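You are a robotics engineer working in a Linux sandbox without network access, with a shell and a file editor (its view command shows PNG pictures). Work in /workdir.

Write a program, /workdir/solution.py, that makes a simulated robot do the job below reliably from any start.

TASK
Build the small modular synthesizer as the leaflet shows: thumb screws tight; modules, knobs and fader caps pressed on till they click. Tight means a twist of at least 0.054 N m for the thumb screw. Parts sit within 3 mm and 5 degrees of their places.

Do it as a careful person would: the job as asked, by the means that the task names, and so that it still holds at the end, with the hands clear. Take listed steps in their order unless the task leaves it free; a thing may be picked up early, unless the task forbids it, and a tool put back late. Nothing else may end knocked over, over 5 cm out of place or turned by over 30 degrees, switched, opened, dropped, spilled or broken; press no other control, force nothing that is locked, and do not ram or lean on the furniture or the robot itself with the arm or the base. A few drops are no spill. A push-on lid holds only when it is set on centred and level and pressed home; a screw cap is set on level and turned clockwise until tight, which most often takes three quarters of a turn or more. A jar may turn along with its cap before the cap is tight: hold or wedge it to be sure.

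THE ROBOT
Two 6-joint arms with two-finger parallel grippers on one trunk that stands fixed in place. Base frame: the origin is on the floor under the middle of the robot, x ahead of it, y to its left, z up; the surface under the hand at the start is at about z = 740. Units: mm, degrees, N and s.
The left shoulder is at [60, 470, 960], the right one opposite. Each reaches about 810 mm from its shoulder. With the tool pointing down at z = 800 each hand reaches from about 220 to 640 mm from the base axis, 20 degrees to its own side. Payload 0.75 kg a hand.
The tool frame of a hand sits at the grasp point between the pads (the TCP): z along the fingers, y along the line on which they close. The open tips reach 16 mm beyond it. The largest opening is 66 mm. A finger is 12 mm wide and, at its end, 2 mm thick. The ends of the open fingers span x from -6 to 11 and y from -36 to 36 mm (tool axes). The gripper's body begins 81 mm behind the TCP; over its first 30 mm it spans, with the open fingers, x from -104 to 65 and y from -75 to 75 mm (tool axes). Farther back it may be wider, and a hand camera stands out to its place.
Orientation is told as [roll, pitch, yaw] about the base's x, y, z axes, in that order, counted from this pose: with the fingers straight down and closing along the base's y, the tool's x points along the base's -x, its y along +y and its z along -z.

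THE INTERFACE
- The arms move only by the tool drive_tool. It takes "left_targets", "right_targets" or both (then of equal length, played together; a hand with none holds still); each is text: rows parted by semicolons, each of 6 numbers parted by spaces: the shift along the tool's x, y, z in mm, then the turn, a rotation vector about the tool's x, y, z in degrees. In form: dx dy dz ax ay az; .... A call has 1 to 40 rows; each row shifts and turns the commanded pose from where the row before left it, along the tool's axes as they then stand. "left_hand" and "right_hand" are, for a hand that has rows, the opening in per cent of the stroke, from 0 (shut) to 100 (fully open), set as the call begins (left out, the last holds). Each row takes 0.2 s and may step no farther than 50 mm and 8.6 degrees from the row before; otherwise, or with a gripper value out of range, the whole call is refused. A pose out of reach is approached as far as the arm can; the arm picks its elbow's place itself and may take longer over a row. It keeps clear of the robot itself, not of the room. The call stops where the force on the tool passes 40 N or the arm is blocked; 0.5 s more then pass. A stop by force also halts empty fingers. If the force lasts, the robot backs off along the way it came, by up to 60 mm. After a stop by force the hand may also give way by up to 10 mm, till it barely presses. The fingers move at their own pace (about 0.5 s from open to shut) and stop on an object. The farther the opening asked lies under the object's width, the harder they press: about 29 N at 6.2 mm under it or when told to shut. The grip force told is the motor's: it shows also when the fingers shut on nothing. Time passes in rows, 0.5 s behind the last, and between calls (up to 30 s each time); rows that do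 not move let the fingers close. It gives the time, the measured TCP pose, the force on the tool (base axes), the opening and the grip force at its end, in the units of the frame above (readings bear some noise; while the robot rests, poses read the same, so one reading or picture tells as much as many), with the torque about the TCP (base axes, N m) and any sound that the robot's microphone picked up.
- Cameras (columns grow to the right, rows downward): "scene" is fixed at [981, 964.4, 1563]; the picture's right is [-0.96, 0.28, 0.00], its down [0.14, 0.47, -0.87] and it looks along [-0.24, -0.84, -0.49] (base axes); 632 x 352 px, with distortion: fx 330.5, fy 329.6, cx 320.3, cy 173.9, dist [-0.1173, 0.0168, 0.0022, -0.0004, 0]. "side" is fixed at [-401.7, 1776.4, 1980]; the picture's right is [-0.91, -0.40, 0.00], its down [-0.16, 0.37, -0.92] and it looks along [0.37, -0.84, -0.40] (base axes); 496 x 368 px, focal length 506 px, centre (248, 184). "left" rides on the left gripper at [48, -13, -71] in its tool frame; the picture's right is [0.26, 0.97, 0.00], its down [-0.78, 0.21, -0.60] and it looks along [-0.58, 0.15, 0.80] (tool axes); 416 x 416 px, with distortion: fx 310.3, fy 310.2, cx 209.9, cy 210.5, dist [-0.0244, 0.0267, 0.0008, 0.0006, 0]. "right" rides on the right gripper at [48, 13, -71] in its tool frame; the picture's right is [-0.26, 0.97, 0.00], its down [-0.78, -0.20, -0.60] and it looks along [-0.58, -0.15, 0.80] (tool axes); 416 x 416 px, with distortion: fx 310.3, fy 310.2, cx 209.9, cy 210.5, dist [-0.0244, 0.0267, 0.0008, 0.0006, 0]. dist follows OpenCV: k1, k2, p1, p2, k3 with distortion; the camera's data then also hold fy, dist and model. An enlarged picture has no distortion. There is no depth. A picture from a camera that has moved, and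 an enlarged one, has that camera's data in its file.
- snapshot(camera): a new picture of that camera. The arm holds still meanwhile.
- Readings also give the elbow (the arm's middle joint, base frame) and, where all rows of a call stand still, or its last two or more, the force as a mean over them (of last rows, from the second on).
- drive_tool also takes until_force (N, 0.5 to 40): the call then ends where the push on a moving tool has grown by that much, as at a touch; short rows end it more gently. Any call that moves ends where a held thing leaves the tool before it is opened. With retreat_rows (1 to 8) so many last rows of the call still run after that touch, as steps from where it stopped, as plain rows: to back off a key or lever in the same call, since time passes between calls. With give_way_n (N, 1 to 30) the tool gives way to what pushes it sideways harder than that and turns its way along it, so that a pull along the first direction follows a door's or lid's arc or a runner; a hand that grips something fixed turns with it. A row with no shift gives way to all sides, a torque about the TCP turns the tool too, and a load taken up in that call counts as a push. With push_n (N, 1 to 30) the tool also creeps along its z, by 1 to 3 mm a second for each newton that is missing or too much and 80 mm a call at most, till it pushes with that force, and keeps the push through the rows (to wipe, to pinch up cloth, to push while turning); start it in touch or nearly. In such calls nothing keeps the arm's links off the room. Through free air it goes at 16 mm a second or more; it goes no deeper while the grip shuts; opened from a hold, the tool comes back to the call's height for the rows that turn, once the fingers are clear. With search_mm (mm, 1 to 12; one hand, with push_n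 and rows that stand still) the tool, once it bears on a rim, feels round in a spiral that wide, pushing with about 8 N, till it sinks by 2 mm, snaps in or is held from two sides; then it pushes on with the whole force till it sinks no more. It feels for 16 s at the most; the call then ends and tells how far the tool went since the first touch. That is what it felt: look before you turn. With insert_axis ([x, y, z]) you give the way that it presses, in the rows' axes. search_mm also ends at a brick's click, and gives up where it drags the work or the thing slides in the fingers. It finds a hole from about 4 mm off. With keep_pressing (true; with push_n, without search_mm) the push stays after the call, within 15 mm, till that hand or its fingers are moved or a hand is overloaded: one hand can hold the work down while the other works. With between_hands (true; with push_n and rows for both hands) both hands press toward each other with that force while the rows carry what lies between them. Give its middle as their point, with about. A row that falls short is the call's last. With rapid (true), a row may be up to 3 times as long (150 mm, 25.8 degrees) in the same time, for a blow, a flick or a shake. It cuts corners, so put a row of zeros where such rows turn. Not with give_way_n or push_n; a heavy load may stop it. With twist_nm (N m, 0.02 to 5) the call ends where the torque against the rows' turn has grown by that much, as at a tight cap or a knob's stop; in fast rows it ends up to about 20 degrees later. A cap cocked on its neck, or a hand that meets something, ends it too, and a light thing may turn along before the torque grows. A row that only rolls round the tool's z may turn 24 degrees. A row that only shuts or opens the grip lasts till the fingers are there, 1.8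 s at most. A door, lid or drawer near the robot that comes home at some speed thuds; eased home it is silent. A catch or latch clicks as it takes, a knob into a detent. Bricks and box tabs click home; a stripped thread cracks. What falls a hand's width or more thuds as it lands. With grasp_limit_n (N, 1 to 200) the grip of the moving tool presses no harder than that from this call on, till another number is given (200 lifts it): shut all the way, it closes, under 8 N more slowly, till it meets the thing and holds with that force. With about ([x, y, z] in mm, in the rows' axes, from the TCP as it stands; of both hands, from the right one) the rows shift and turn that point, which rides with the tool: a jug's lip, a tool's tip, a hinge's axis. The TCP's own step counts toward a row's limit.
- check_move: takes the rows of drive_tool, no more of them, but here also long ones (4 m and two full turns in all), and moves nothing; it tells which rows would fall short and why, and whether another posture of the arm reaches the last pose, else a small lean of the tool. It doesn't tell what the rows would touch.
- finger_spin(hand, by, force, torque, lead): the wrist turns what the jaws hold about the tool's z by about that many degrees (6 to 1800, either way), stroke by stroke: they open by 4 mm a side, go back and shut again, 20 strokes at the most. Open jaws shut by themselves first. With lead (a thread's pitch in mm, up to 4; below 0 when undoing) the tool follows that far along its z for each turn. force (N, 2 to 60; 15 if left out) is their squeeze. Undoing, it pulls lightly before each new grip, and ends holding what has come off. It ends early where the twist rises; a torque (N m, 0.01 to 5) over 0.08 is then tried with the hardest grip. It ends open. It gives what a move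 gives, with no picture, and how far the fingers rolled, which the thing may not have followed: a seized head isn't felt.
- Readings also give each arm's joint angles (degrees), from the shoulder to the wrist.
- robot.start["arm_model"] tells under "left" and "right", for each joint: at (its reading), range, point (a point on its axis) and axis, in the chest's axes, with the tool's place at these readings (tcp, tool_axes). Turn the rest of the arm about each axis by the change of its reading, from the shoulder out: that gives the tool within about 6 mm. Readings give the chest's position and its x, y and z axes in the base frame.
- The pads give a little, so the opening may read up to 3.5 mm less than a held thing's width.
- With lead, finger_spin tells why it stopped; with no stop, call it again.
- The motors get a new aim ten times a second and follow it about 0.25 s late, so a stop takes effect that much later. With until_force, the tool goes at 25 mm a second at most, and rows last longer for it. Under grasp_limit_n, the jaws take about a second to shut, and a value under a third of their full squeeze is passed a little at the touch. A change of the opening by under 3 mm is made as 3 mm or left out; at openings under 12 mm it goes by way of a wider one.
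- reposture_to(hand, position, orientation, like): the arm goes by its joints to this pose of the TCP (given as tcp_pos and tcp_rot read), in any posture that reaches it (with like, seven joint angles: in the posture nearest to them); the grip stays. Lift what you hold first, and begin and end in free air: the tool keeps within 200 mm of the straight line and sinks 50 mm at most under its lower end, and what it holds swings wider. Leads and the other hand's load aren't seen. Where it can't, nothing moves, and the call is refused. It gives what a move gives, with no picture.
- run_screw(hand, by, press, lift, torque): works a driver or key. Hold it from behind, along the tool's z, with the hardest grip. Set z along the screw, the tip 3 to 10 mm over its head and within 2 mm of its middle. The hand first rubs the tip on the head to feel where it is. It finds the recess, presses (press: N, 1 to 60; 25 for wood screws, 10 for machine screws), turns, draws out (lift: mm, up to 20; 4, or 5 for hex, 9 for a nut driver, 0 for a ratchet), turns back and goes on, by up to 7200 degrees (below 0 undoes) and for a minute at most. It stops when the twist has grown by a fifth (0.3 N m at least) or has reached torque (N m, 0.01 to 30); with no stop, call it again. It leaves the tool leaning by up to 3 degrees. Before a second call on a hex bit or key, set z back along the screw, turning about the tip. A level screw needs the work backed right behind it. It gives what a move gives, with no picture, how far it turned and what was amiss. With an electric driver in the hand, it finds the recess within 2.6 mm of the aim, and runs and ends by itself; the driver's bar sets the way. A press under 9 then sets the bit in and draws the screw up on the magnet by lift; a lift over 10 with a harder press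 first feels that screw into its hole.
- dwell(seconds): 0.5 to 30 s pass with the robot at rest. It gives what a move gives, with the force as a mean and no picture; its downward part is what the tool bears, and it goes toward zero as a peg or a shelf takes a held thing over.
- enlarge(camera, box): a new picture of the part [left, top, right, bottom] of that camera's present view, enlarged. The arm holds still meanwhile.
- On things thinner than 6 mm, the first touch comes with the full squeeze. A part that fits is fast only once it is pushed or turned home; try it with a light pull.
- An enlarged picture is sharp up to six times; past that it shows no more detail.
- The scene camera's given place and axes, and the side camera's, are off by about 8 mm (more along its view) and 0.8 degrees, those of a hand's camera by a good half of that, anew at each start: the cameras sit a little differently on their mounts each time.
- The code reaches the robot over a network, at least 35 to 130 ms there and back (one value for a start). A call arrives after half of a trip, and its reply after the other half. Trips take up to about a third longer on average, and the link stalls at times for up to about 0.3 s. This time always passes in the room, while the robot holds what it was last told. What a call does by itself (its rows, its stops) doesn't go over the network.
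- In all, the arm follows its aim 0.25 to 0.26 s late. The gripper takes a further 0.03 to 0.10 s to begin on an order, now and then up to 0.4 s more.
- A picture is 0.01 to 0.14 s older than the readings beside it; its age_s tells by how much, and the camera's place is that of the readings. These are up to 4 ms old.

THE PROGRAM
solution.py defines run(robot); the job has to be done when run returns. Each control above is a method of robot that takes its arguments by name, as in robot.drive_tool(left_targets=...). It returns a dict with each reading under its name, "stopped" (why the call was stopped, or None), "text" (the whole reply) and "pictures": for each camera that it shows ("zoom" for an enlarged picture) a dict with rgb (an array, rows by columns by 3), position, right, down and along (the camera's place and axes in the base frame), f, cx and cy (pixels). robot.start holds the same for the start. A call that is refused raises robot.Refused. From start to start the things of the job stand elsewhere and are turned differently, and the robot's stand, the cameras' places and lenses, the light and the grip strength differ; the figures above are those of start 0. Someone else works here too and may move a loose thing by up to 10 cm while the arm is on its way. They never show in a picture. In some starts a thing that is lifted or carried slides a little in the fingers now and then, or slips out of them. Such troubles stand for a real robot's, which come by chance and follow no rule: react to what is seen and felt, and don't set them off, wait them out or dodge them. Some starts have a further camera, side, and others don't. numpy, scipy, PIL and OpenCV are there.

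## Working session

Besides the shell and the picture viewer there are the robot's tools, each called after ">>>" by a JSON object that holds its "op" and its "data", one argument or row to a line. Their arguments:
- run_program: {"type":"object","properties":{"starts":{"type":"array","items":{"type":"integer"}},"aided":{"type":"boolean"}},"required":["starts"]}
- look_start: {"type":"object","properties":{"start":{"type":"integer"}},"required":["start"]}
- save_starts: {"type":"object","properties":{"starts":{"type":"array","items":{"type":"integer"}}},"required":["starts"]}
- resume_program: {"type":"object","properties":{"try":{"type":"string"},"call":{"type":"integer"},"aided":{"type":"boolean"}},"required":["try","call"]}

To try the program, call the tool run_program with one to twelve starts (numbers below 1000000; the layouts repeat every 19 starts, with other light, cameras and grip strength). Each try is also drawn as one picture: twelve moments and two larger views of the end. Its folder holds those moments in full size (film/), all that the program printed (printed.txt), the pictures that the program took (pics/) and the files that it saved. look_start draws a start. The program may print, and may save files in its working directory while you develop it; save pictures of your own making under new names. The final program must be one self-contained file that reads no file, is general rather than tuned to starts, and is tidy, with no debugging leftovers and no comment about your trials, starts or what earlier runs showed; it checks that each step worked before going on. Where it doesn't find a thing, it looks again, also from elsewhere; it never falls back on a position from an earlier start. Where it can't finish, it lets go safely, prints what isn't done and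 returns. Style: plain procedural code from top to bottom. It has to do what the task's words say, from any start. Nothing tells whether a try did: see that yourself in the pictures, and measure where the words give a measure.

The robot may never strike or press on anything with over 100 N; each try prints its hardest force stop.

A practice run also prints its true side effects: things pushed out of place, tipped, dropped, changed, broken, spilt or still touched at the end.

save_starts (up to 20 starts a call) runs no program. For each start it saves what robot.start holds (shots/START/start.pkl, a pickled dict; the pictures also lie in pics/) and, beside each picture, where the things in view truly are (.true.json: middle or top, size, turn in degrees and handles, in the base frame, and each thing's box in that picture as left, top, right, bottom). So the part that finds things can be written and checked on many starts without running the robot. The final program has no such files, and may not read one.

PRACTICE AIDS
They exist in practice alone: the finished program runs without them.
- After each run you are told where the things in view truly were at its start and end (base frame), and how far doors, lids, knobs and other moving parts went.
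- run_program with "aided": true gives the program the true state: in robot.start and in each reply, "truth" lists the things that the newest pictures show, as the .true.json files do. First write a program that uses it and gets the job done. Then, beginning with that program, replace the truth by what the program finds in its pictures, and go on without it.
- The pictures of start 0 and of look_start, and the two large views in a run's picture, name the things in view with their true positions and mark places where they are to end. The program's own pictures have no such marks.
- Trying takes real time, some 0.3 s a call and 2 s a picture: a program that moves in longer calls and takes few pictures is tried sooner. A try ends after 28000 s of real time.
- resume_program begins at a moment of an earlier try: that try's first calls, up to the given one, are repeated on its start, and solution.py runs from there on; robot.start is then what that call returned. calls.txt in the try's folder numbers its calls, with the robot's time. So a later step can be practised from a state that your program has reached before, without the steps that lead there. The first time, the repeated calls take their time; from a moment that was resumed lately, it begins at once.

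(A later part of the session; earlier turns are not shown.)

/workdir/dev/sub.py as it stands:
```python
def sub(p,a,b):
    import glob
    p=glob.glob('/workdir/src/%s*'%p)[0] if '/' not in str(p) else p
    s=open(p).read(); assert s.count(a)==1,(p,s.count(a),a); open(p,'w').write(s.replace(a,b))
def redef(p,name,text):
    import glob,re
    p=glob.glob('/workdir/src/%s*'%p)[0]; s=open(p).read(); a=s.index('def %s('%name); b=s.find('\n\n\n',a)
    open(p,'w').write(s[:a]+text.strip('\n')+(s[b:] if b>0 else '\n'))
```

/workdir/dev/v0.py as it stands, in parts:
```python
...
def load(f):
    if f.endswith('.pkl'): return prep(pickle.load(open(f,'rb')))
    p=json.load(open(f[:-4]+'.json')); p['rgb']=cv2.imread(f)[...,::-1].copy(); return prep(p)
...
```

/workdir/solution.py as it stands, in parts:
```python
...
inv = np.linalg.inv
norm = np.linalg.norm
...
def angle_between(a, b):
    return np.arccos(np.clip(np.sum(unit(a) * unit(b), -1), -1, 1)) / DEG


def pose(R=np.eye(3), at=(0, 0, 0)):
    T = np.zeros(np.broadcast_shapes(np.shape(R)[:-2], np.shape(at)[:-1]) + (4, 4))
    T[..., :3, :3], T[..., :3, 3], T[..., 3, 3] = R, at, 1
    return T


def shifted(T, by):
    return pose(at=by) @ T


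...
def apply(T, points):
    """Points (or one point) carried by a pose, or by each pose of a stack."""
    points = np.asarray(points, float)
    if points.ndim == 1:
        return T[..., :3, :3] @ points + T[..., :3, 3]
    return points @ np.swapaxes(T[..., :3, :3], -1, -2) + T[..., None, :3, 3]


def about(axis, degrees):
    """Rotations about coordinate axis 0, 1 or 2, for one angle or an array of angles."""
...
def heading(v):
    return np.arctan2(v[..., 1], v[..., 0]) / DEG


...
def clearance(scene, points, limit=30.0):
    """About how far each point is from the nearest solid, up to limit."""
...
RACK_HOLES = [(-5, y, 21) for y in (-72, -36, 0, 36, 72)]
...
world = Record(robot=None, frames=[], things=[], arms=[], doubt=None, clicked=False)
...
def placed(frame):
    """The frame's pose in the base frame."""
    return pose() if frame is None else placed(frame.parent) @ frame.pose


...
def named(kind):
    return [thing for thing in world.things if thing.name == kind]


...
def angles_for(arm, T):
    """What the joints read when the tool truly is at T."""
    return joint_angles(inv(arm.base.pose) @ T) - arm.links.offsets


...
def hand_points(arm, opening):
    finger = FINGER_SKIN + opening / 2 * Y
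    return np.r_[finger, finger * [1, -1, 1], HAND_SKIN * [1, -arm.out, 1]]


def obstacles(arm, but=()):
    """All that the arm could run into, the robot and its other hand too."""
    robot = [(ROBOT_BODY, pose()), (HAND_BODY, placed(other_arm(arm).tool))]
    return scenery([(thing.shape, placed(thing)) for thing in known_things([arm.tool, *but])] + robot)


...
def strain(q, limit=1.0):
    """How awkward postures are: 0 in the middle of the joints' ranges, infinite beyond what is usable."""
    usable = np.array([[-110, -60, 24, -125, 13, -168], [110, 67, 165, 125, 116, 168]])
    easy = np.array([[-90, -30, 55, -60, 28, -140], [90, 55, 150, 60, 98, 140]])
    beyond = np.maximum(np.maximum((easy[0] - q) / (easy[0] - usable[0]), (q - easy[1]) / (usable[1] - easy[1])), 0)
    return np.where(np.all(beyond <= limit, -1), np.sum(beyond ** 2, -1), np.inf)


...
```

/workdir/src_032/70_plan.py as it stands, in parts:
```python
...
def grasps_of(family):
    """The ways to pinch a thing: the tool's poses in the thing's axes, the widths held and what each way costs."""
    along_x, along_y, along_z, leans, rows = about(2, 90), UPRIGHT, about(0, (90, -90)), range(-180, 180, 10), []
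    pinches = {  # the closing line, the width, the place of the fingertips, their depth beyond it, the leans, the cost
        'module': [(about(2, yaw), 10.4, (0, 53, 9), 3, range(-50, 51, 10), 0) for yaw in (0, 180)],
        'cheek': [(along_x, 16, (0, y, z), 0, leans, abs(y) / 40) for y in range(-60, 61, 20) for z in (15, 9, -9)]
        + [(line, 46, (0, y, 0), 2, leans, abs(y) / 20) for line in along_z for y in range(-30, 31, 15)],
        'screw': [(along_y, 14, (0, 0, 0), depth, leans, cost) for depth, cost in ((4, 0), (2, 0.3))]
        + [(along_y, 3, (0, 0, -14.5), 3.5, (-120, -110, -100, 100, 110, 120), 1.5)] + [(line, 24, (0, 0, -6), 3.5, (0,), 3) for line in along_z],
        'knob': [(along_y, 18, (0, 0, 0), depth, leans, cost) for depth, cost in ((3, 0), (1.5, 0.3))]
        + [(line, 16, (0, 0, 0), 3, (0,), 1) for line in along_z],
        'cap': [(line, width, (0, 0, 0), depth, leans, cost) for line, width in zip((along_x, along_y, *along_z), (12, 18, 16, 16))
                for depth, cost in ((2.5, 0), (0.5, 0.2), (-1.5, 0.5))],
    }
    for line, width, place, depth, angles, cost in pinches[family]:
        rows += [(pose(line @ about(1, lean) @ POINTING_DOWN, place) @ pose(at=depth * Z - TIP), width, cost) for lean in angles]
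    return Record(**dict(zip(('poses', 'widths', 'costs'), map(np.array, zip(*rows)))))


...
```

```bash
cd /workdir; cat dev/upto.py; sed -n 1235,1262p runs/032_start110/log.txt | cut -c1-200; grep -n " 131[89]\.[0-9]" runs/032_start110/calls.txt | cut -c1-120; ls runs/032_start110 | grep cp_
```

```text
"""upto.py RUN TAG CALL OUT: replays a run with its own code from a checkpoint up to a call, and pickles the world"""
import os,sys,pickle,re
os.environ['DEVLOG']='/tmp/upto_%s.txt'%sys.argv[1]; os.environ['OMP_NUM_THREADS']='1'
RUN='/workdir/runs/'+sys.argv[1]; TAG=sys.argv[2]; N=int(sys.argv[3]); os.makedirs('/tmp/rp',exist_ok=True); os.chdir('/tmp/rp')
exec(open(RUN+'/solution.py').read())
class Replay:
    Refused=KeyError
    def __init__(s): s.start,s.calls=load_calls(RUN); s.i=int(re.search(r'CHECKPOINT %s call (\d+)'%TAG,open(RUN+'/log.txt',errors='ignore').read())[1])
    def __getattr__(s,name):
        def call(**kw):
            if s.i==N: world.robot=None; pickle.dump((world,DEV.n),open(sys.argv[4],'wb')); print('saved at',DEV.t); os._exit(0)
            n,k,r=s.calls[s.i]; s.i+=1; assert n==name,(s.i,n,name)
            return {**r,'pictures':{c:decoded(p) for c,p in r['pictures'].items()}}
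        return call
DEV.save=False; checkpoint=lambda tag:0
w,DEV.n=pickle.load(open(RUN+'/cp_%s.pkl'%TAG,'rb')); vars(world).update(vars(w)); world.robot=Replay()
assemble(leaflet_steps()[0 if TAG=='survey' else int(TAG[1:]):])
1295.3 GRIP screw 11.7 14 [-1.37 -0.01 -0.72]
1295.3 view 207 watch 1_finger:0.50 -1_finger:0.00 1_finger:0.50 holder:0.57
1295.3        screw [ 535.8 -180.   747.3] yaw -147.2 tilt 90.8 in tool [-0.08  0.13 -1.63] [ 0.77  0.   -0.63]
1297.1    . r 5 [ 536.4 -178.5  786. ] lag [ 0.04 -1.61  0.64 -0.2  -0.2   0.05] F [12.  5. -7.] w 11.7 32.8
1302.3    . r 23 [ 471.8 -430.3  815.2] lag [-0.04 -1.07  0.43 -0.6  -0.37  0.77] F [ 9. -2. -7.] w 11.7 33.3
1302.3 view 208 watch 1_finger:0.50 -1_finger:0.00 1_finger:0.50 board:0.82 red_knob:0.67 cap:0.79 screw:1.00 screw:0.89 screw:0.76
1302.3        screw [ 474.1 -431.5  815.5] yaw -89.8 tilt 2.3 in tool [-0.33  0.07 -1.46] [ 0.8  -0.01 -0.6 ]
1303.9    . r 4 [ 467.3 -429.3  791.9] lag [-0.09  0.7  -0.38 -0.02 -0.15 -0.24] F [ 1. -1.  4.] w 11.7 33.3
1303.9 view 209 watch 1_finger:0.50 -1_finger:0.00 1_finger:0.50 board:0.83 red_knob:0.67 cap:0.84 screw:0.98 screw:0.89 screw:0.78
1303.9        screw [ 468.1 -430.7  792.4] yaw -90.4 tilt 1.3 in tool [-0.47  0.05 -1.41] [ 0.81 -0.01 -0.59]
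1305.1    . r 2 [ 465.4 -429.4  780.2] lag [ 0.03  0.26 -1.01  0.08 -0.02  0.14] F [-6.  2.  4.] w 11.7 32.9
1306.1    . r 2 [ 469.9 -430.2  781.9] lag [ 0.03  0.23 -0.34  0.06  0.19 -0.21] F [-7.  3.  4.] w 11.7 32.9
1307.1    . r 2 [ 471.1 -430.5  779.4] lag [ 0.05  0.01  0.19  0.13 -0.28 -0.35] F [-7.  2.  4.] w 11.7 33.2
1307.1       rel [ 1.2  -0.18 10.05 -0.88  0.07 -0.11]
1308.1    . r 2 [ 471.1 -430.   779.1] lag [ 0.04  0.41  0.18 -0.08  0.1  -0.01] F [-5.  2.  4.] w 11.7 32.9
1308.1       rel [ 1.21  0.29  9.78 -0.68 -0.09  0.02]
1309.1    . r 2 [ 471.2 -430.1  779. ] lag [ 0.08  0.62  0.15 -0.3  -0.32 -0.03] F [-4.  0.  8.] w 11.7 33.2
1309.1       rel [ 1.32  0.22  9.7  -0.55 -0.19  0.02]
1309.1 PECK screw [0. 0. 0.] [ 1.32  0.22  9.7  -0.55 -0.19  0.02] [-4.  0.  8.]
1310.3    . r 3 [ 470.8 -429.8  783.5] lag [ 0.05 -1.37  0.16 -0.2   0.21  0.17] F [ 3. -1. -7.] w 11.7 32.9
1311.3    . r 2 [ 469.  -429.5  790.5] lag [ 0.03 -1.07  0.11 -0.14 -0.17  0.43] F [ 2.  0. -7.] w 11.7 33.1
1311.3 view 210 watch 1_finger:0.50 -1_finger:0.00 1_finger:0.50 board:0.82 red_knob:0.66 yellow_knob:0.55 cap:0.88 screw:0.98 screw:0.86 screw:0.74
1311.3        screw [ 470.  -431.6  791.2] yaw -89.5 tilt 4.0 in tool [-0.47  0.12 -1.92] [ 0.85 -0.02 -0.53]
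1312.7    . r 3 [ 471.8 -432.2  785.5] lag [ 0.    0.97  0.08  0.25  0.48 -0.43] F [-0. -0.  3.] w 11.7 33.5
1313.6    . r 2 [ 468.5 -429.   781. ] lag [-0.05 -0.05  0.07 -0.14 -0.17  0.13] F [-4.  2.  4.] w 11.7 33.4
1314.6    . r 2 [ 469.7 -430.3  782.3] lag [-0.02  0.25 -0.24  0.01  0.05 -0.05] F [-6.  2.  2.] w 11.7 32.5
1315.6    . r 2 [ 471.1 -430.6  780.4] lag [-0.03  0.15  0.24  0.29 -0.26 -0.29] F [-6.  2.  4.] w 11.7 33.0
1315.6       rel [ 1.24 -0.67 11.22 -0.26 -0.52 -0.2 ]
951:951 1318.6 s drive_tool
952:952 1319.8 s drive_tool
cp_s1.pkl
cp_s10.pkl
cp_s11.pkl
cp_s12.pkl
cp_s13.pkl
cp_s14.pkl
cp_s15.pkl
cp_s16.pkl
cp_s17.pkl
cp_s18.pkl
cp_s19.pkl
cp_s2.pkl
cp_s20.pkl
cp_s3.pkl
cp_s4.pkl
cp_s5.pkl
cp_s6.pkl
cp_s7.pkl
cp_s8.pkl
cp_s9.pkl
cp_survey.pkl
```

```bash
cd /workdir && grep -a CHECKPOINT runs/032_start110/log.txt | sed -n 7,13p; grep -a CHECKPOINT runs/032_start96/log.txt | sed -n 8,13p;  grep -n " 1318\.7" runs/032_start96/calls.txt
```

```text
 798.8 CHECKPOINT s6 call 583
 886.3 CHECKPOINT s7 call 655
1097.7 CHECKPOINT s8 call 803
1246.6 CHECKPOINT s9 call 896
1520.3 CHECKPOINT s10 call 1094
1820.3 CHECKPOINT s11 call 1312
2301.7 CHECKPOINT s12 call 1678
 710.8 CHECKPOINT s7 call 562
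 900.2 CHECKPOINT s8 call 687
1039.9 CHECKPOINT s9 call 783
1188.3 CHECKPOINT s10 call 887
1649.9 CHECKPOINT s11 call 1224
1828.2 CHECKPOINT s12 call 1359
982:982 1318.7 s drive_tool
```

```bash
cd /workdir && (timeout 500 python3 dev/upto.py 032_start110 s9 952 /tmp/w110.pkl 2>&1 | tail -2 &  timeout 500 python3 dev/upto.py 032_start96 s10 983 /tmp/w96.pkl 2>&1 | tail -2; wait)
cat > /tmp/q.py <<'E'
import os,sys,pickle
os.environ['DEVLOG']='/tmp/q.txt'; os.chdir('/tmp')
exec(open('/workdir/solution.py').read())
for f in ('/tmp/w110.pkl','/tmp/w96.pkl'):
    w,_=pickle.load(open(f,'rb')); vars(world).update(vars(w))
    arm=world.right; board=named('board')[0]
    holes=apply(placed(board),RACK_HOLES); h=holes[np.argmin(norm(holes[:,:2]-placed(arm.holds)[:2,3],axis=1))]
    S=placed(arm.holds); seat=pose(about(2,heading(S[:3,0])),h+8.5*Z)
    for dz in (10,5,0):
        T=shifted(seat,dz*Z)@inv(arm.holds.pose)
        pts=hand_points(arm,arm.width); c=clearance(obstacles(arm),apply(T,pts)); m=c-np.clip(0.06*(16-pts[:,2]),0,6); k=m.argmin()
        print(f,dz,angles_for(arm,T).round(),strain(angles_for(arm,T),1.5),'lean',angle_between(T[:3,2],-Z).round(),'room',m[k].round(1),c[k].round(1),pts[k].round(),apply(T,pts[k]).round())
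E
python3 /tmp/q.py
```

```text
/tmp/w110.pkl 10 [-18.  45.  97.  55.  76.  37.] 0.0 lean 58.0 room -6.5 -0.7 [-104.   23.  -81.] [ 491. -569.  739.]
/tmp/w110.pkl 5 [-18.  46.  97.  55.  75.  37.] 0.0 lean 58.0 room -11.5 -5.7 [-104.   23.  -81.] [ 491. -569.  734.]
/tmp/w110.pkl 0 [-18.  47.  96.  55.  75.  36.] 0.0 lean 58.0 room -16.5 -10.7 [-104.   23.  -81.] [ 491. -569.  729.]
/tmp/w96.pkl 10 [-6. 47. 92. 58. 75. 40.] 0.0 lean 56.0 room -0.0 5.8 [-104.  -23.  -81.] [ 496. -467.  746.]
/tmp/w96.pkl 5 [-6. 47. 92. 58. 75. 40.] 0.0 lean 56.0 room -5.0 0.8 [-104.  -23.  -81.] [ 496. -467.  741.]
/tmp/w96.pkl 0 [-6. 48. 91. 58. 75. 40.] 0.0 lean 56.0 room -10.0 -4.2 [-104.  -23.  -81.] [ 496. -467.  736.]
```

```bash
cd /workdir
python3 - <<'E'
exec(open('dev/sub.py').read())
sub('70',"""[(along_y, 14, (0, 0, 0), depth, leans, cost) for depth, cost in ((4, 0), (2, 0.3))]""","""[(along_y, 14, (0, 0, 0), depth, (0, *range(-175, 180, 10)), cost) for depth, cost in ((4, 0), (2, 0.3))]""")
E
grep -a -n "MISHAP\|STEP 1[89]\|STOP\|stopped" runs/032_start97/log.txt | cut -c1-160; grep -a -n "MISHAP" runs/032_start112/log.txt runs/032_start105/log.txt | cut -c1-120
```

```text
953: 927.1    . l 14 [326.7 107.9 793.3] lag [ -0.1   -0.23   0.02   0.32  -0.1  254.74] F [ 0.  0. -0.] w 12.4 17.4 stopped in row 5 (left hand): the torque gr
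962: 935.0    . l 39 [328.3 109.4 793.4] lag [ -0.18   0.01   0.     0.08  -0.23 136.54] F [ 1.  0. -0.] w 12.0 28.0 stopped in row 7 (left hand): the torque gr
970: 942.2    . l 39 [328.1 108.4 793.1] lag [ -0.07  -0.01  -0.03  -0.09  -0.11 128.94] F [ 1. -2.  0.] w 12.4 18.1 stopped in row 8 (left hand): the torque gr
1092:1070.5    . l 14 [326.1  63.5 793.1] lag [ 0.1  -0.17 -0.32 -0.12  0.25 27.79] F [-3.  6.  0.] w 12.2 27.7 stopped in row 14 (left hand): the torque grew b
1103:1082.1    . l 39 [322.5  63.1 793. ] lag [ -0.12   0.     0.01  -0.    -0.14 136.32] F [0. 2. 1.] w 12.0 27.8 stopped in row 7 (left hand): the torque grew
1110:1088.2    . l 39 [322.8  63.5 793.1] lag [ -0.08  -0.04   0.11   0.06  -0.19 135.71] F [-4.  5. -0.] w 12.0 17.7 stopped in row 6 (left hand): the torque g
1180:1152.9 MISHAP the screw doesn't go into the rack
1364:1341.4    . r 14 [316.1  14.3 793.1] lag [ 0.08 -0.33 -0.32 -0.12  0.07 55.17] F [-2. -4.  0.] w 12.6 19.1 stopped in row 14 (right hand): the torque grew 
1373:1352.3    . r 39 [318.2  12.1 793.3] lag [ -0.08   0.07  -0.12  -0.09   0.1  133.42] F [0. 0. 1.] w 11.8 27.5 stopped in row 7 (right hand): the torque gre
1384:1361.7    . r 39 [318.6  12.1 793.4] lag [ -0.01   0.06  -0.1   -0.15   0.09 129.56] F [1. 1. 0.] w 12.0 18.0 stopped in row 8 (right hand): the torque gre
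1609:1592.8    . r 14 [315.1 -38.7 791.9] lag [-0.01 -0.75 -0.34  0.4   0.49 34.62] F [-2. -4.  0.] w 12.0 28.5 stopped in row 14 (right hand): the torque grew 
1620:1604.7    . r 39 [315.8 -41.1 793.5] lag [ -0.17  -0.73  -0.13  -0.18   0.09 138.68] F [1. 3. 0.] w 12.2 17.6 stopped in row 5 (right hand): the torque gre
1630:1612.5    . r 39 [316.8 -40.6 793.2] lag [  0.05  -0.01  -0.    -0.27   0.06 142.78] F [2. 3. 0.] w 11.8 28.3 stopped in row 4 (right hand): the torque gre
1665:1639.6 MISHAP the screw doesn't go into the rack
1721:1692.3 MISHAP the screw doesn't go into the rack
1898:1879.6    . r 14 [308.2 -91.7 792.9] lag [-0.18 -0.55  0.05  0.24 -0.14 38.21] F [-2. -4. -0.] w 12.0 18.0 stopped in row 13 (right hand): the torque grew 
1908:1889.7    . r 39 [309.7 -93.9 793.3] lag [ -0.1    0.01   0.04   0.06  -0.1  144.07] F [1. 3. 1.] w 12.0 28.3 stopped in row 4 (right hand): the torque gre
1915:1894.8    . r 39 [310.  -93.8 793.3] lag [ -0.02   0.04  -0.06   0.09   0.16 143.58] F [-2. -4.  0.] w 12.0 18.2 stopped in row 4 (right hand): the torque 
2306:2180.9 STEP 18 cap
2368:2227.2 STEP 19 cap
2466:2308.9    . r 3 [356.6 -44.1 798.3] lag [0.07 3.83 1.39 0.14 0.96 0.14] F [ 2.  4. 39.] w 5.2 14.8 stopped in row 3 (right hand): the force on the tool pas
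2467:2308.9 MISHAP stopped in row 3 (right hand): the force on the tool passed its limit at 44 N (the readings are from after the stop); the commanded pose is n
2472:2313.3 STEP 19 cap
2512:2351.3 MISHAP the cap isn't fast
2517:2356.1 STEP 19 cap
runs/032_start112/log.txt:446: 503.4 MISHAP the cheek doesn't go in
runs/032_start112/log.txt:773: 902.9 MISHAP no cheek is found
runs/032_start112/log.txt:879:1071.2 MISHAP no cheek is found
runs/032_start112/log.txt:982:1232.0 MISHAP no cheek is found
runs/032_start112/log.txt:1078:1386.2 MISHAP no cheek is found
runs/032_start112/log.txt:2271:2577.3 MISHAP the screw doesn't go into the rack
runs/032_start112/log.txt:3246:3534.4 MISHAP the white knob couldn't be grasped where it lay
runs/032_start105/log.txt:489: 560.2 MISHAP the cheek doesn't go in
runs/032_start105/log.txt:492: 562.4 MISHAP a place is out of reach
runs/032_start105/log.txt:495: 564.9 MISHAP a place is out of reach
runs/032_start105/log.txt:498: 567.1 MISHAP a place is out of reach
runs/032_start105/log.txt:544: 624.1 MISHAP the cheek slipped out of the fingers
runs/032_start105/log.txt:799: 861.5 MISHAP the blue module slipped out of the fingers
runs/032_start105/log.txt:1599:1660.7 MISHAP the screw doesn't go into the rack
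runs/032_start105/log.txt:1669:1729.6 MISHAP the screw doesn't go into the rack
runs/032_start105/log.txt:1744:1801.3 MISHAP the screw doesn't go into the rack
runs/032_start105/log.txt:1817:1872.7 MISHAP the screw doesn't go into the rack
runs/032_start105/log.txt:2047:2122.2 MISHAP the screw couldn't be grasped where it lay
runs/032_start105/log.txt:2079:2164.8 MISHAP the screw couldn't be grasped where it lay
```

```bash
cd /workdir && sed -n '2425,2600p' runs/032_start97/log.txt | grep -av "  rel \| view " | sed 's/lag \[[^]]*\]//' | cut -c1-130 | head -120
```

```text
2269.3    . r 6 [368.2 -24.  921.9]  F [ 0.  2. -5.] w 25.2 0.1
2269.3        cap [355.7 -43.8 796.3] yaw 89.9 tilt 0.1 in tool [-100.16   32.2    72.55] [ 0.75 -0.1  -0.66]
2269.3 LEFT cap [-0. -0.  0. -0.  0.  0.] False
2272.1    . r 9 [357.4 -41.  854.5]  F [ -8. -12.  -1.] w 0.0 20.6
2272.1        case [370.2  10.5 740. ] yaw -90.0 tilt 0.1 in tool [-26.43 -42.94 115.51] [-0.   -0.02 -1.  ]
2274.3    . r 4 [354.3 -44.3 823.1]  F [ -9. -13.   0.] w 0.0 20.5
2275.2    . r 2 [357.8 -41.9 815.7]  F [2. 3. 3.] w 0.0 21.4
2276.2    . r 2 [356.8 -43.4 808. ]  F [2. 1. 3.] w 0.0 21.1
2277.1    . r 2 [354.7 -44.2 802.4]  F [4. 5. 2.] w 0.0 20.8
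2278.1    . r 2 [356.8 -44.2 801.5]  F [3. 5. 2.] w 0.0 20.4
2279.0    . r 2 [356.  -43.6 801.5]  F [-2. -4.  2.] w 0.0 20.8
2280.0    . r 2 [356.  -43.6 801.5]  F [-5. -8.  8.] w 0.0 20.9
2281.1    . r 3 [356.1 -43.6 801.4]  F [-5. -7. 11.] w 0.0 20.6
2282.3    . r 3 [356.2 -43.5 801.2]  F [-6. -9. 15.] w 0.0 20.7
2283.4    . r 3 [356.4 -43.6 801.2]  F [-0. -0. 20.] w 0.0 20.9
2284.6    . r 3 [356.4 -43.6 801.1]  F [ 2.  3. 24.] w 0.0 21.3
2285.7    . r 3 [356.4 -43.5 801.1]  F [ 3.  5. 28.] w 0.0 20.8
2286.8    . r 3 [356.3 -43.5 801.1]  F [-4. -6. 28.] w 0.0 20.6
2288.0    . r 3 [356.3 -43.5 801.1]  F [-2. -2. 32.] w 0.0 21.1
2288.0 PRESSED False right [ 0.05 -0.14  3.25] [-1.82 -2.42 32.36]
2288.9    . r 2 [355.7 -44.1 801.5]  F [-6. -9.  0.] w 0.0 20.7
2290.7    . r 6 [355.  -44.3 837.7]  F [ 1.  1. -7.] w 0.0 20.8
2291.9    . r 1 [356.  -42.1 843.7]  F [ -7. -10.  -1.] w 0.0 20.7
2291.9        case [370.3  10.4 740.1] yaw -90.0 tilt 0.1 in tool [-26.65 -46.21 104.1 ] [-0.   -0.01 -1.  ]
2293.8    . r 3 [356.2 -43.5 825. ]  F [-5. -7.  1.] w 0.0 20.3
2294.9    . r 3 [357.2 -43.  813.7]  F [3. 3. 3.] w 0.0 21.0
2295.9    . r 2 [356.2 -44.3 808.5]  F [2. 3. 4.] w 0.0 20.7
2296.8    . r 2 [355.9 -44.6 801.7]  F [-0.  1.  4.] w 0.0 20.9
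2297.8    . r 2 [356.1 -44.5 801.2]  F [-0.  1.  6.] w 0.0 20.6
2298.7    . r 2 [356.7 -43.8 801.5]  F [1. 4. 9.] w 0.0 20.4
2299.9    . r 3 [356.7 -43.8 801.5]  F [-1. -1. 10.] w 0.0 20.9
2301.0    . r 3 [356.9 -43.8 801.4]  F [ 4.  6. 15.] w 0.0 21.0
2302.2    . r 3 [356.8 -43.7 801.3]  F [ 2.  4. 18.] w 0.0 21.0
2303.3    . r 3 [356.8 -43.7 801.3]  F [ 2.  4. 21.] w 0.0 21.1
2304.5    . r 3 [356.8 -43.7 801.2]  F [ 3.  5. 25.] w 0.0 21.3
2305.6    . r 3 [356.8 -43.8 801.3]  F [ 2.  3. 28.] w 0.0 20.7
2306.8    . r 3 [356.7 -43.8 801.2]  F [-5. -8. 27.] w 0.0 20.9
2307.9    . r 3 [356.8 -43.7 801.1]  F [-2. -3. 32.] w 0.0 21.5
2308.9    . r 3 [356.6 -44.1 798.3]  F [ 2.  4. 39.] w 5.2 14.8 stopped in row 3 (right hand): the force on the tool passed its li
2308.9 MISHAP stopped in row 3 (right hand): the force on the tool passed its limit at 44 N (the readings are from after the stop)
2309.7    . l 1 [320.9 449.6 957.4]  F [ 7. -1.  2.] w 65.8 0.0
2310.4    . r 1 [356.4 -44.3 798.3]  F [-3. -5.  0.] w 5.0 28.1
2311.4    . r 2 [356.4 -44.4 799.1]  F [-4. -6. -2.] w 14.0 0.0
2313.3    . r 7 [356.1 -44.1 853.2]  F [ 1.  1. -7.] w 14.0 0.1
2313.3 STEP 19 cap
2314.9    . r 1 [356.2 -43.2 845.6]  F [-6. -9.  2.] w 0.0 21.8
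2314.9        case [370.5  10.2 740.1] yaw -90.0 tilt 0.1 in tool [-27.09 -47.47 105.83] [-0. -0. -1.]
2316.7    . r 3 [356.7 -44.  822.8]  F [-5. -8.  2.] w 0.0 21.8
2317.7    . r 2 [357.3 -43.6 812.7]  F [2. 3. 3.] w 0.0 22.5
2318.6    . r 2 [357.  -42.2 809.6]  F [1. 2. 4.] w 0.0 22.3
2319.6    . r 2 [355.8 -43.7 804.3]  F [1. 2. 4.] w 0.0 21.8
2320.5    . r 2 [357.6 -45.2 802.8]  F [0. 0. 4.] w 0.0 22.4
2321.4    . r 2 [357.9 -44.7 801.5]  F [-1. -4.  9.] w 0.0 21.3
2322.6    . r 3 [357.9 -44.6 801.4]  F [ 0. -1. 13.] w 0.0 21.6
2323.7    . r 3 [357.9 -44.6 801.4]  F [ 4.  5. 16.] w 0.0 21.8
2324.9    . r 3 [358.  -44.6 801.4]  F [ 4.  4. 19.] w 0.0 22.1
2326.0    . r 3 [357.9 -44.7 801.2]  F [-3. -5. 21.] w 0.0 22.4
2327.2    . r 3 [357.9 -44.7 801.3]  F [-3. -5. 25.] w 0.0 22.0
2328.3    . r 3 [358.  -44.6 801.2]  F [-4. -6. 28.] w 0.0 22.0
2329.5    . r 3 [357.9 -44.6 801.1]  F [-0. -1. 33.] w 0.0 22.3
2329.5 PRESSED False right [-1.26  0.72  3.31] [-0.17 -0.8  33.15]
2330.4    . r 2 [357.8 -44.7 801.4]  F [-4. -5.  7.] w 0.0 21.6
2332.0    . r 5 [356.6 -46.6 834.7]  F [ 1.  1. -6.] w 0.0 22.2
2333.0    . r 1 [357.2 -43.  845.4]  F [ -8. -13.  -0.] w 0.0 21.5
2333.0        case [370.4  10.3 740.1] yaw -90.0 tilt 0.1 in tool [-28.14 -46.14 105.54] [ 0.   -0.01 -1.  ]
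2334.8    . r 3 [356.7 -43.  822.3]  F [ -7. -10.   2.] w 0.0 21.8
2335.8    . r 2 [357.5 -42.1 814.3]  F [2. 4. 3.] w 0.0 22.1
2336.7    . r 2 [356.6 -43.8 808.4]  F [3. 4. 4.] w 0.0 21.9
2337.7    . r 2 [356.3 -44.2 802.5]  F [2. 5. 2.] w 0.0 21.6
2338.6    . r 2 [356.3 -44.1 802.1]  F [1. 3. 3.] w 0.0 21.6
2339.6    . r 2 [356.3 -44.2 801.9]  F [-1. -1.  3.] w 0.0 22.0
2340.5    . r 2 [356.7 -43.6 801.2]  F [ 0.  0. 12.] w 0.0 21.3
2341.7    . r 3 [356.7 -43.7 801.1]  F [-2. -2. 14.] w 0.0 21.6
2342.8    . r 3 [356.7 -43.6 801.1]  F [-4. -6. 17.] w 0.0 22.3
2343.9    . r 3 [356.8 -43.6 800.9]  F [-3. -6. 21.] w 0.0 22.3
2345.1    . r 3 [356.8 -43.6 800.9]  F [-1. -1. 25.] w 0.0 21.9
2346.2    . r 3 [356.8 -43.6 800.9]  F [-2. -2. 29.] w 0.0 22.4
2347.4    . r 3 [356.8 -43.6 800.9]  F [ 0.  0. 32.] w 0.0 21.7
2348.5    . r 3 [356.8 -43.6 800.8]  F [-3. -5. 33.] w 0.0 22.3
2348.5 PRESSED False right [-0.26 -0.13  3.72] [-3.44 -4.95 33.3 ]
2349.6    . r 2 [356.6 -43.7 801.3]  F [-3. -4.  3.] w 0.0 21.6
2351.3    . r 6 [356.  -44.3 838. ]  F [ 0.  1. -6.] w 0.0 22.1
2351.3 MISHAP the cap isn't fast
2352.1    . l 1 [316.8 450.3 955.6]  F [ 7. -1.  2.] w 65.8 0.1
2352.8    . r 1 [356.6 -44.1 838.9]  F [ 3.  4. -0.] w 0.0 22.1
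2354.2    . r 2 [356.5 -44.3 839.1]  F [-1. -2. -1.] w 10.0 0.1
2356.1    . r 7 [356.6 -44.3 891.6]  F [ 1.  1. -6.] w 10.0 0.1
2356.1 STEP 19 cap
2357.1    . r 2 [386.9 -87.1 900.4]  F [-10. -12.  -2.] w 66.0 0.0
2359.8    . r 8 [301.9 -38.6 893.6]  F [0. 3. 4.] w 66.0 0.0
2359.8 fits cap s0.26 a0.00 [360. -53. 793.] tilt 91 hz 85 hx -165 | s0.20 a-0.01 [359. -53. 798.] tilt 77 hz 26 hx 117
2364.5    . r 8 [ 350.5  -44.1 1074.4]  F [ 0.  1. -5.] w 66.0 0.1
2366.9    . r 6 [398.9 -36.3 892.9]  F [-0.  2.  4.] w 66.0 0.1
2369.5    . r 7 [318.9  11.5 885.4]  F [ -3. -15.   2.] w 66.0 0.0
2369.5 fits cap s0.90 a1.13 [373.   8. 792.] tilt 88 hz 161 hx -165 | s0.64 a1.10 [373.   7. 793.] tilt 93 hz -110 hx -20
2369.5 plan cap [372.5   7.5 792.5] yaw -109.1 tilt 90.0 cost 5.8 checks 64 l [373.   8. 792.] lean 50/1 op 7 > l [535. 150. 748.]
2378.4    . r 22 [ 326.2 -449.1  953.6]  F [9. 1. 2.] w 66.0 0.0
2384.1    . l 26 [370.8  10.  835.2]  F [-4.  6.  4.] w 24.8 0.1
2384.1        cap [372.3   7.4 792.8] yaw -170.3 tilt 87.3 in tool [-30.17   2.12  29.24] [-0.61  0.   -0.8 ]
2385.2    . l 2 [370.7   9.2 823.4]  F [-3.  6.  3.] w 24.8 0.0
2386.2    . l 2 [371.6   6.6 813.3]  F [-3.  5.  4.] w 24.8 0.0
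2387.1    . l 2 [371.2   7.2 810.4]  F [-0.  2.  3.] w 24.8 0.1
2388.0    . l 2 [370.7   9.3 798.1]  F [-2.  6.  4.] w 24.8 0.0
2389.0    . l 2 [371.2   7.3 795. ]  F [-2.  4.  3.] w 24.8 0.1
2390.1    . l 2 [371.1   6.8 795. ]  F [-2.  4.  5.] w 17.4 28.0
2390.1 GRIP cap 17.4 18 [ 0.15  1.05 -1.17]
2390.1        cap [371.8   6.8 793. ] yaw 171.2 tilt 85.5 in tool [-0.91 -0.22  1.97] [-0.57  0.01 -0.82]
2391.8    . l 5 [369.8   5.5 835. ]  F [ 3. -5. -7.] w 17.4 28.2
2397.7    . l 26 [532.9 150.5 774.2]  F [ 1. -0.  4.] w 17.4 27.7
2397.7        cap [533.4 149.  773.1] yaw -60.5 tilt 1.8 in tool [-0.72 -0.28  1.76] [-0.6   0.01 -0.8 ]
2398.9    . l 3 [533.1 151.7 758.9]  F [-0.  1.  4.] w 17.4 27.8
2399.8    . l 2 [534.8 151.2 753.8]  F [-0.  0.  3.] w 17.4 27.7
2400.8    . l 2 [534.5 151.5 750.9]  F [-1.  1.  4.] w 17.4 27.7
2401.7    . l 2 [535.1 151.2 750.7]  F [-5.  3.  8.] w 17.4 28.4
2401.7 LAID [ 0.66 -0.32  1.7   1.01  0.67  0.18]
2402.9    . l 2 [534.9 150.  751.3]  F [-1. -0.  2.] w 17.4 27.9
2404.0    . l 2 [534.7 150.3 750.9]  F [1. 0. 2.] w 31.4 0.1
2405.8    . l 6 [532.1 150.3 794.4]  F [ 1. -1. -6.] w 31.4 0.0
2405.8        cap [534.9 149.2 749.9] yaw -61.8 tilt 2.8 in tool [23.66  1.87 37.79] [-0.54  0.03 -0.84]
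2405.8 plan cap [534.9 149.2 748. ] yaw -61.8 tilt 0.0 cost 0.4 checks 2 l [535. 149. 748.] lean 10/-0 op 13 > l [356. -44. 796.] 
```

```bash
cd /workdir; sed -n '2392,2427p' runs/032_start97/log.txt | sed 's/lag \[[^]]*\]//; s/-\?1_finger:[0-9.]*//g' | cut -c1-150; grep -ah "PRESSED" runs/032_*/log.txt | awk '{print $3}' | sort | uniq -c; tail -5 runs/032_start97/log.txt | cut -c1-150;  grep -a "LEFT cap\|PRESSED" runs/032_start97/log.txt | tail -3
```

```text
2249.1    . r 2 [352.4 -45.5 809.7]  F [-0. -0.  4.] w 11.2 27.9
2249.1       rel [-0.07 -0.41 12.44  0.48  0.07  0.09]
2250.1    . r 2 [352.5 -45.9 808.1]  F [-2. -2.  4.] w 11.2 28.9
2250.1       rel [ 0.29 -0.33 10.84  0.45  0.04  0.03]
2251.0    . r 2 [352.5 -45.6 805.9]  F [-2.  0.  4.] w 11.2 28.2
2251.0       rel [ 0.03 -0.28  8.62  0.52  0.08  0.07]
2252.0    . r 2 [352.7 -45.9 803.7]  F [-1. -3.  3.] w 11.2 27.8
2252.0       rel [ 0.3  -0.13  6.47  0.46 -0.    0.1 ]
2252.9    . r 2 [352.9 -45.4 801.1]  F [-1. -1.  5.] w 11.2 27.5
2252.9       rel [-0.15  0.06  3.88  0.87  0.68 -0.62]
2253.9    . r 2 [353.1 -45.3 798.7]  F [-3. -4.  7.] w 11.2 28.3
2253.9       rel [-0.26  0.34  1.47  0.71  0.07  0.19]
2254.8    . r 2 [353.3 -45.3 798.5]  F [-4. -2. 10.] w 11.2 27.9
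2254.8       rel [-0.33  0.46  1.28  0.86  0.14  0.19]
2254.8 PECK cap [0. 0. 0.] [-0.33  0.46  1.28  0.86  0.14  0.19] [-4. -2. 10.]
2254.8 view 366 watch    case:0.88 cap:0.90
2254.8        cap [353.9 -45.3 797.6] yaw 89.0 tilt 2.7 in tool [-0.08 -0.09  1.21] [ 0.63 -0.01 -0.78]
2255.7    . r 3 [353.3 -45.4 798.4]  F [-5. -6. 13.] w 11.2 28.2 right hand out of reach, approached as far as the arm can: row 1 (row 1: the arm woul
2256.5    . r 3 [353.3 -45.4 798.4]  F [-4. -6. 12.] w 11.2 28.2 right hand out of reach, approached as far as the arm can: row 1 (row 1: the arm woul
2257.2    . r 3 [353.2 -45.5 798.4]  F [-5. -7. 12.] w 11.2 27.6 right hand out of reach, approached as far as the arm can: row 1 (row 1: the arm woul
2258.0    . r 3 [353.2 -45.5 798.4]  F [-6. -6. 12.] w 11.2 27.9 right hand out of reach, approached as far as the arm can: row 1 (row 1: the arm woul
2258.7    . r 3 [353.2 -45.5 798.4]  F [-4. -6. 12.] w 11.2 28.1 right hand out of reach, approached as far as the arm can: row 1 (row 1: the arm woul
2259.4    . r 3 [353.2 -45.4 798.5]  F [-5. -7. 12.] w 11.2 28.0 right hand out of reach, approached as far as the arm can: row 1 (row 1: the arm woul
2260.2    . r 3 [353.2 -45.4 798.5]  F [-4. -6. 12.] w 11.2 28.0 right hand out of reach, approached as far as the arm can: row 1 (row 1: the arm woul
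2260.9    . r 3 [353.2 -45.4 798.5]  F [-4. -6. 12.] w 11.2 28.5 right hand out of reach, approached as far as the arm can: row 1 (row 1: the arm woul
2261.7    . r 3 [353.2 -45.4 798.5]  F [-5. -7. 13.] w 11.2 27.9 right hand out of reach, approached as far as the arm can: row 1 (row 1: the arm woul
2262.4    . r 3 [353.3 -45.4 798.5]  F [-5. -6. 12.] w 11.2 27.7 right hand out of reach, approached as far as the arm can: row 1 (row 1: the arm woul
2263.2    . r 3 [353.3 -45.4 798.5]  F [-4. -6. 13.] w 11.2 28.0 right hand out of reach, approached as far as the arm can: row 1 (row 1: the arm woul
2263.9    . r 3 [353.3 -45.4 798.5]  F [-5. -6. 12.] w 11.2 27.5 right hand out of reach, approached as far as the arm can: row 1 (row 1: the arm woul
2264.7    . r 3 [353.1 -45.3 798.5]  F [-4. -7. 11.] w 11.2 27.9 right hand out of reach, approached as far as the arm can: row 1 (row 1: the arm woul
2265.4    . r 3 [353.1 -45.3 798.5]  F [-4. -6. 12.] w 11.2 28.2 right hand out of reach, approached as far as the arm can: row 1 (row 1: the arm woul
2266.4    . r 2 [367.7 -26.4 858.6]  F [ 1. -0. -5.] w 11.2 28.4
2267.6    . r 2 [367.6 -26.5 859.9]  F [ 0. -1. -5.] w 25.2 0.2
2269.3    . r 6 [368.2 -24.  921.9]  F [ 0.  2. -5.] w 25.2 0.1
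2269.3 view 367 watch    case:0.98
2269.3        cap [355.7 -43.8 796.3] yaw 89.9 tilt 0.1 in tool [-100.16   32.2    72.55] [ 0.75 -0.1  -0.66]
     28 False
    101 True
2496.9    . r 6 [ 521.  -124.5  822.8] lag [-0.04 -1.62 -1.41 -0.13  0.76  0.18] F [ 0.  1. -6.] w 22.0 0.1
2499.7    . r 11 [ 329.3 -448.4  960.9] lag [ 0.44 -0.48  0.82 -1.1   0.07  0.88] F [8. 1. 0.] w 66.0 0.1
2502.7    . l 11 [510.3  19.  943.3] lag [-0.07  0.52  0.34 -0.42 -0.21  0.05] F [-1.  1.  1.] w 65.6 0.1
2502.7 view 392 look 1_finger:0.00 -1_finger:0.07 1_finger:0.50 case:0.82 holder:0.99
2506.3    . l 13 [325.9 449.7 955.6] lag [-0.77 -0.05 -0.59  1.45  1.13 -0.95] F [ 7. -0. -0.] w 65.6 0.0
2348.5 PRESSED False right [-0.26 -0.13  3.72] [-3.44 -4.95 33.3 ]
2438.2 LEFT cap [-0.2   0.2   0.88 -0.31  3.41  2.03] False
2454.5 PRESSED True right [ 0.29 -0.14 -1.64] [ 0.76  2.19 22.08]
```

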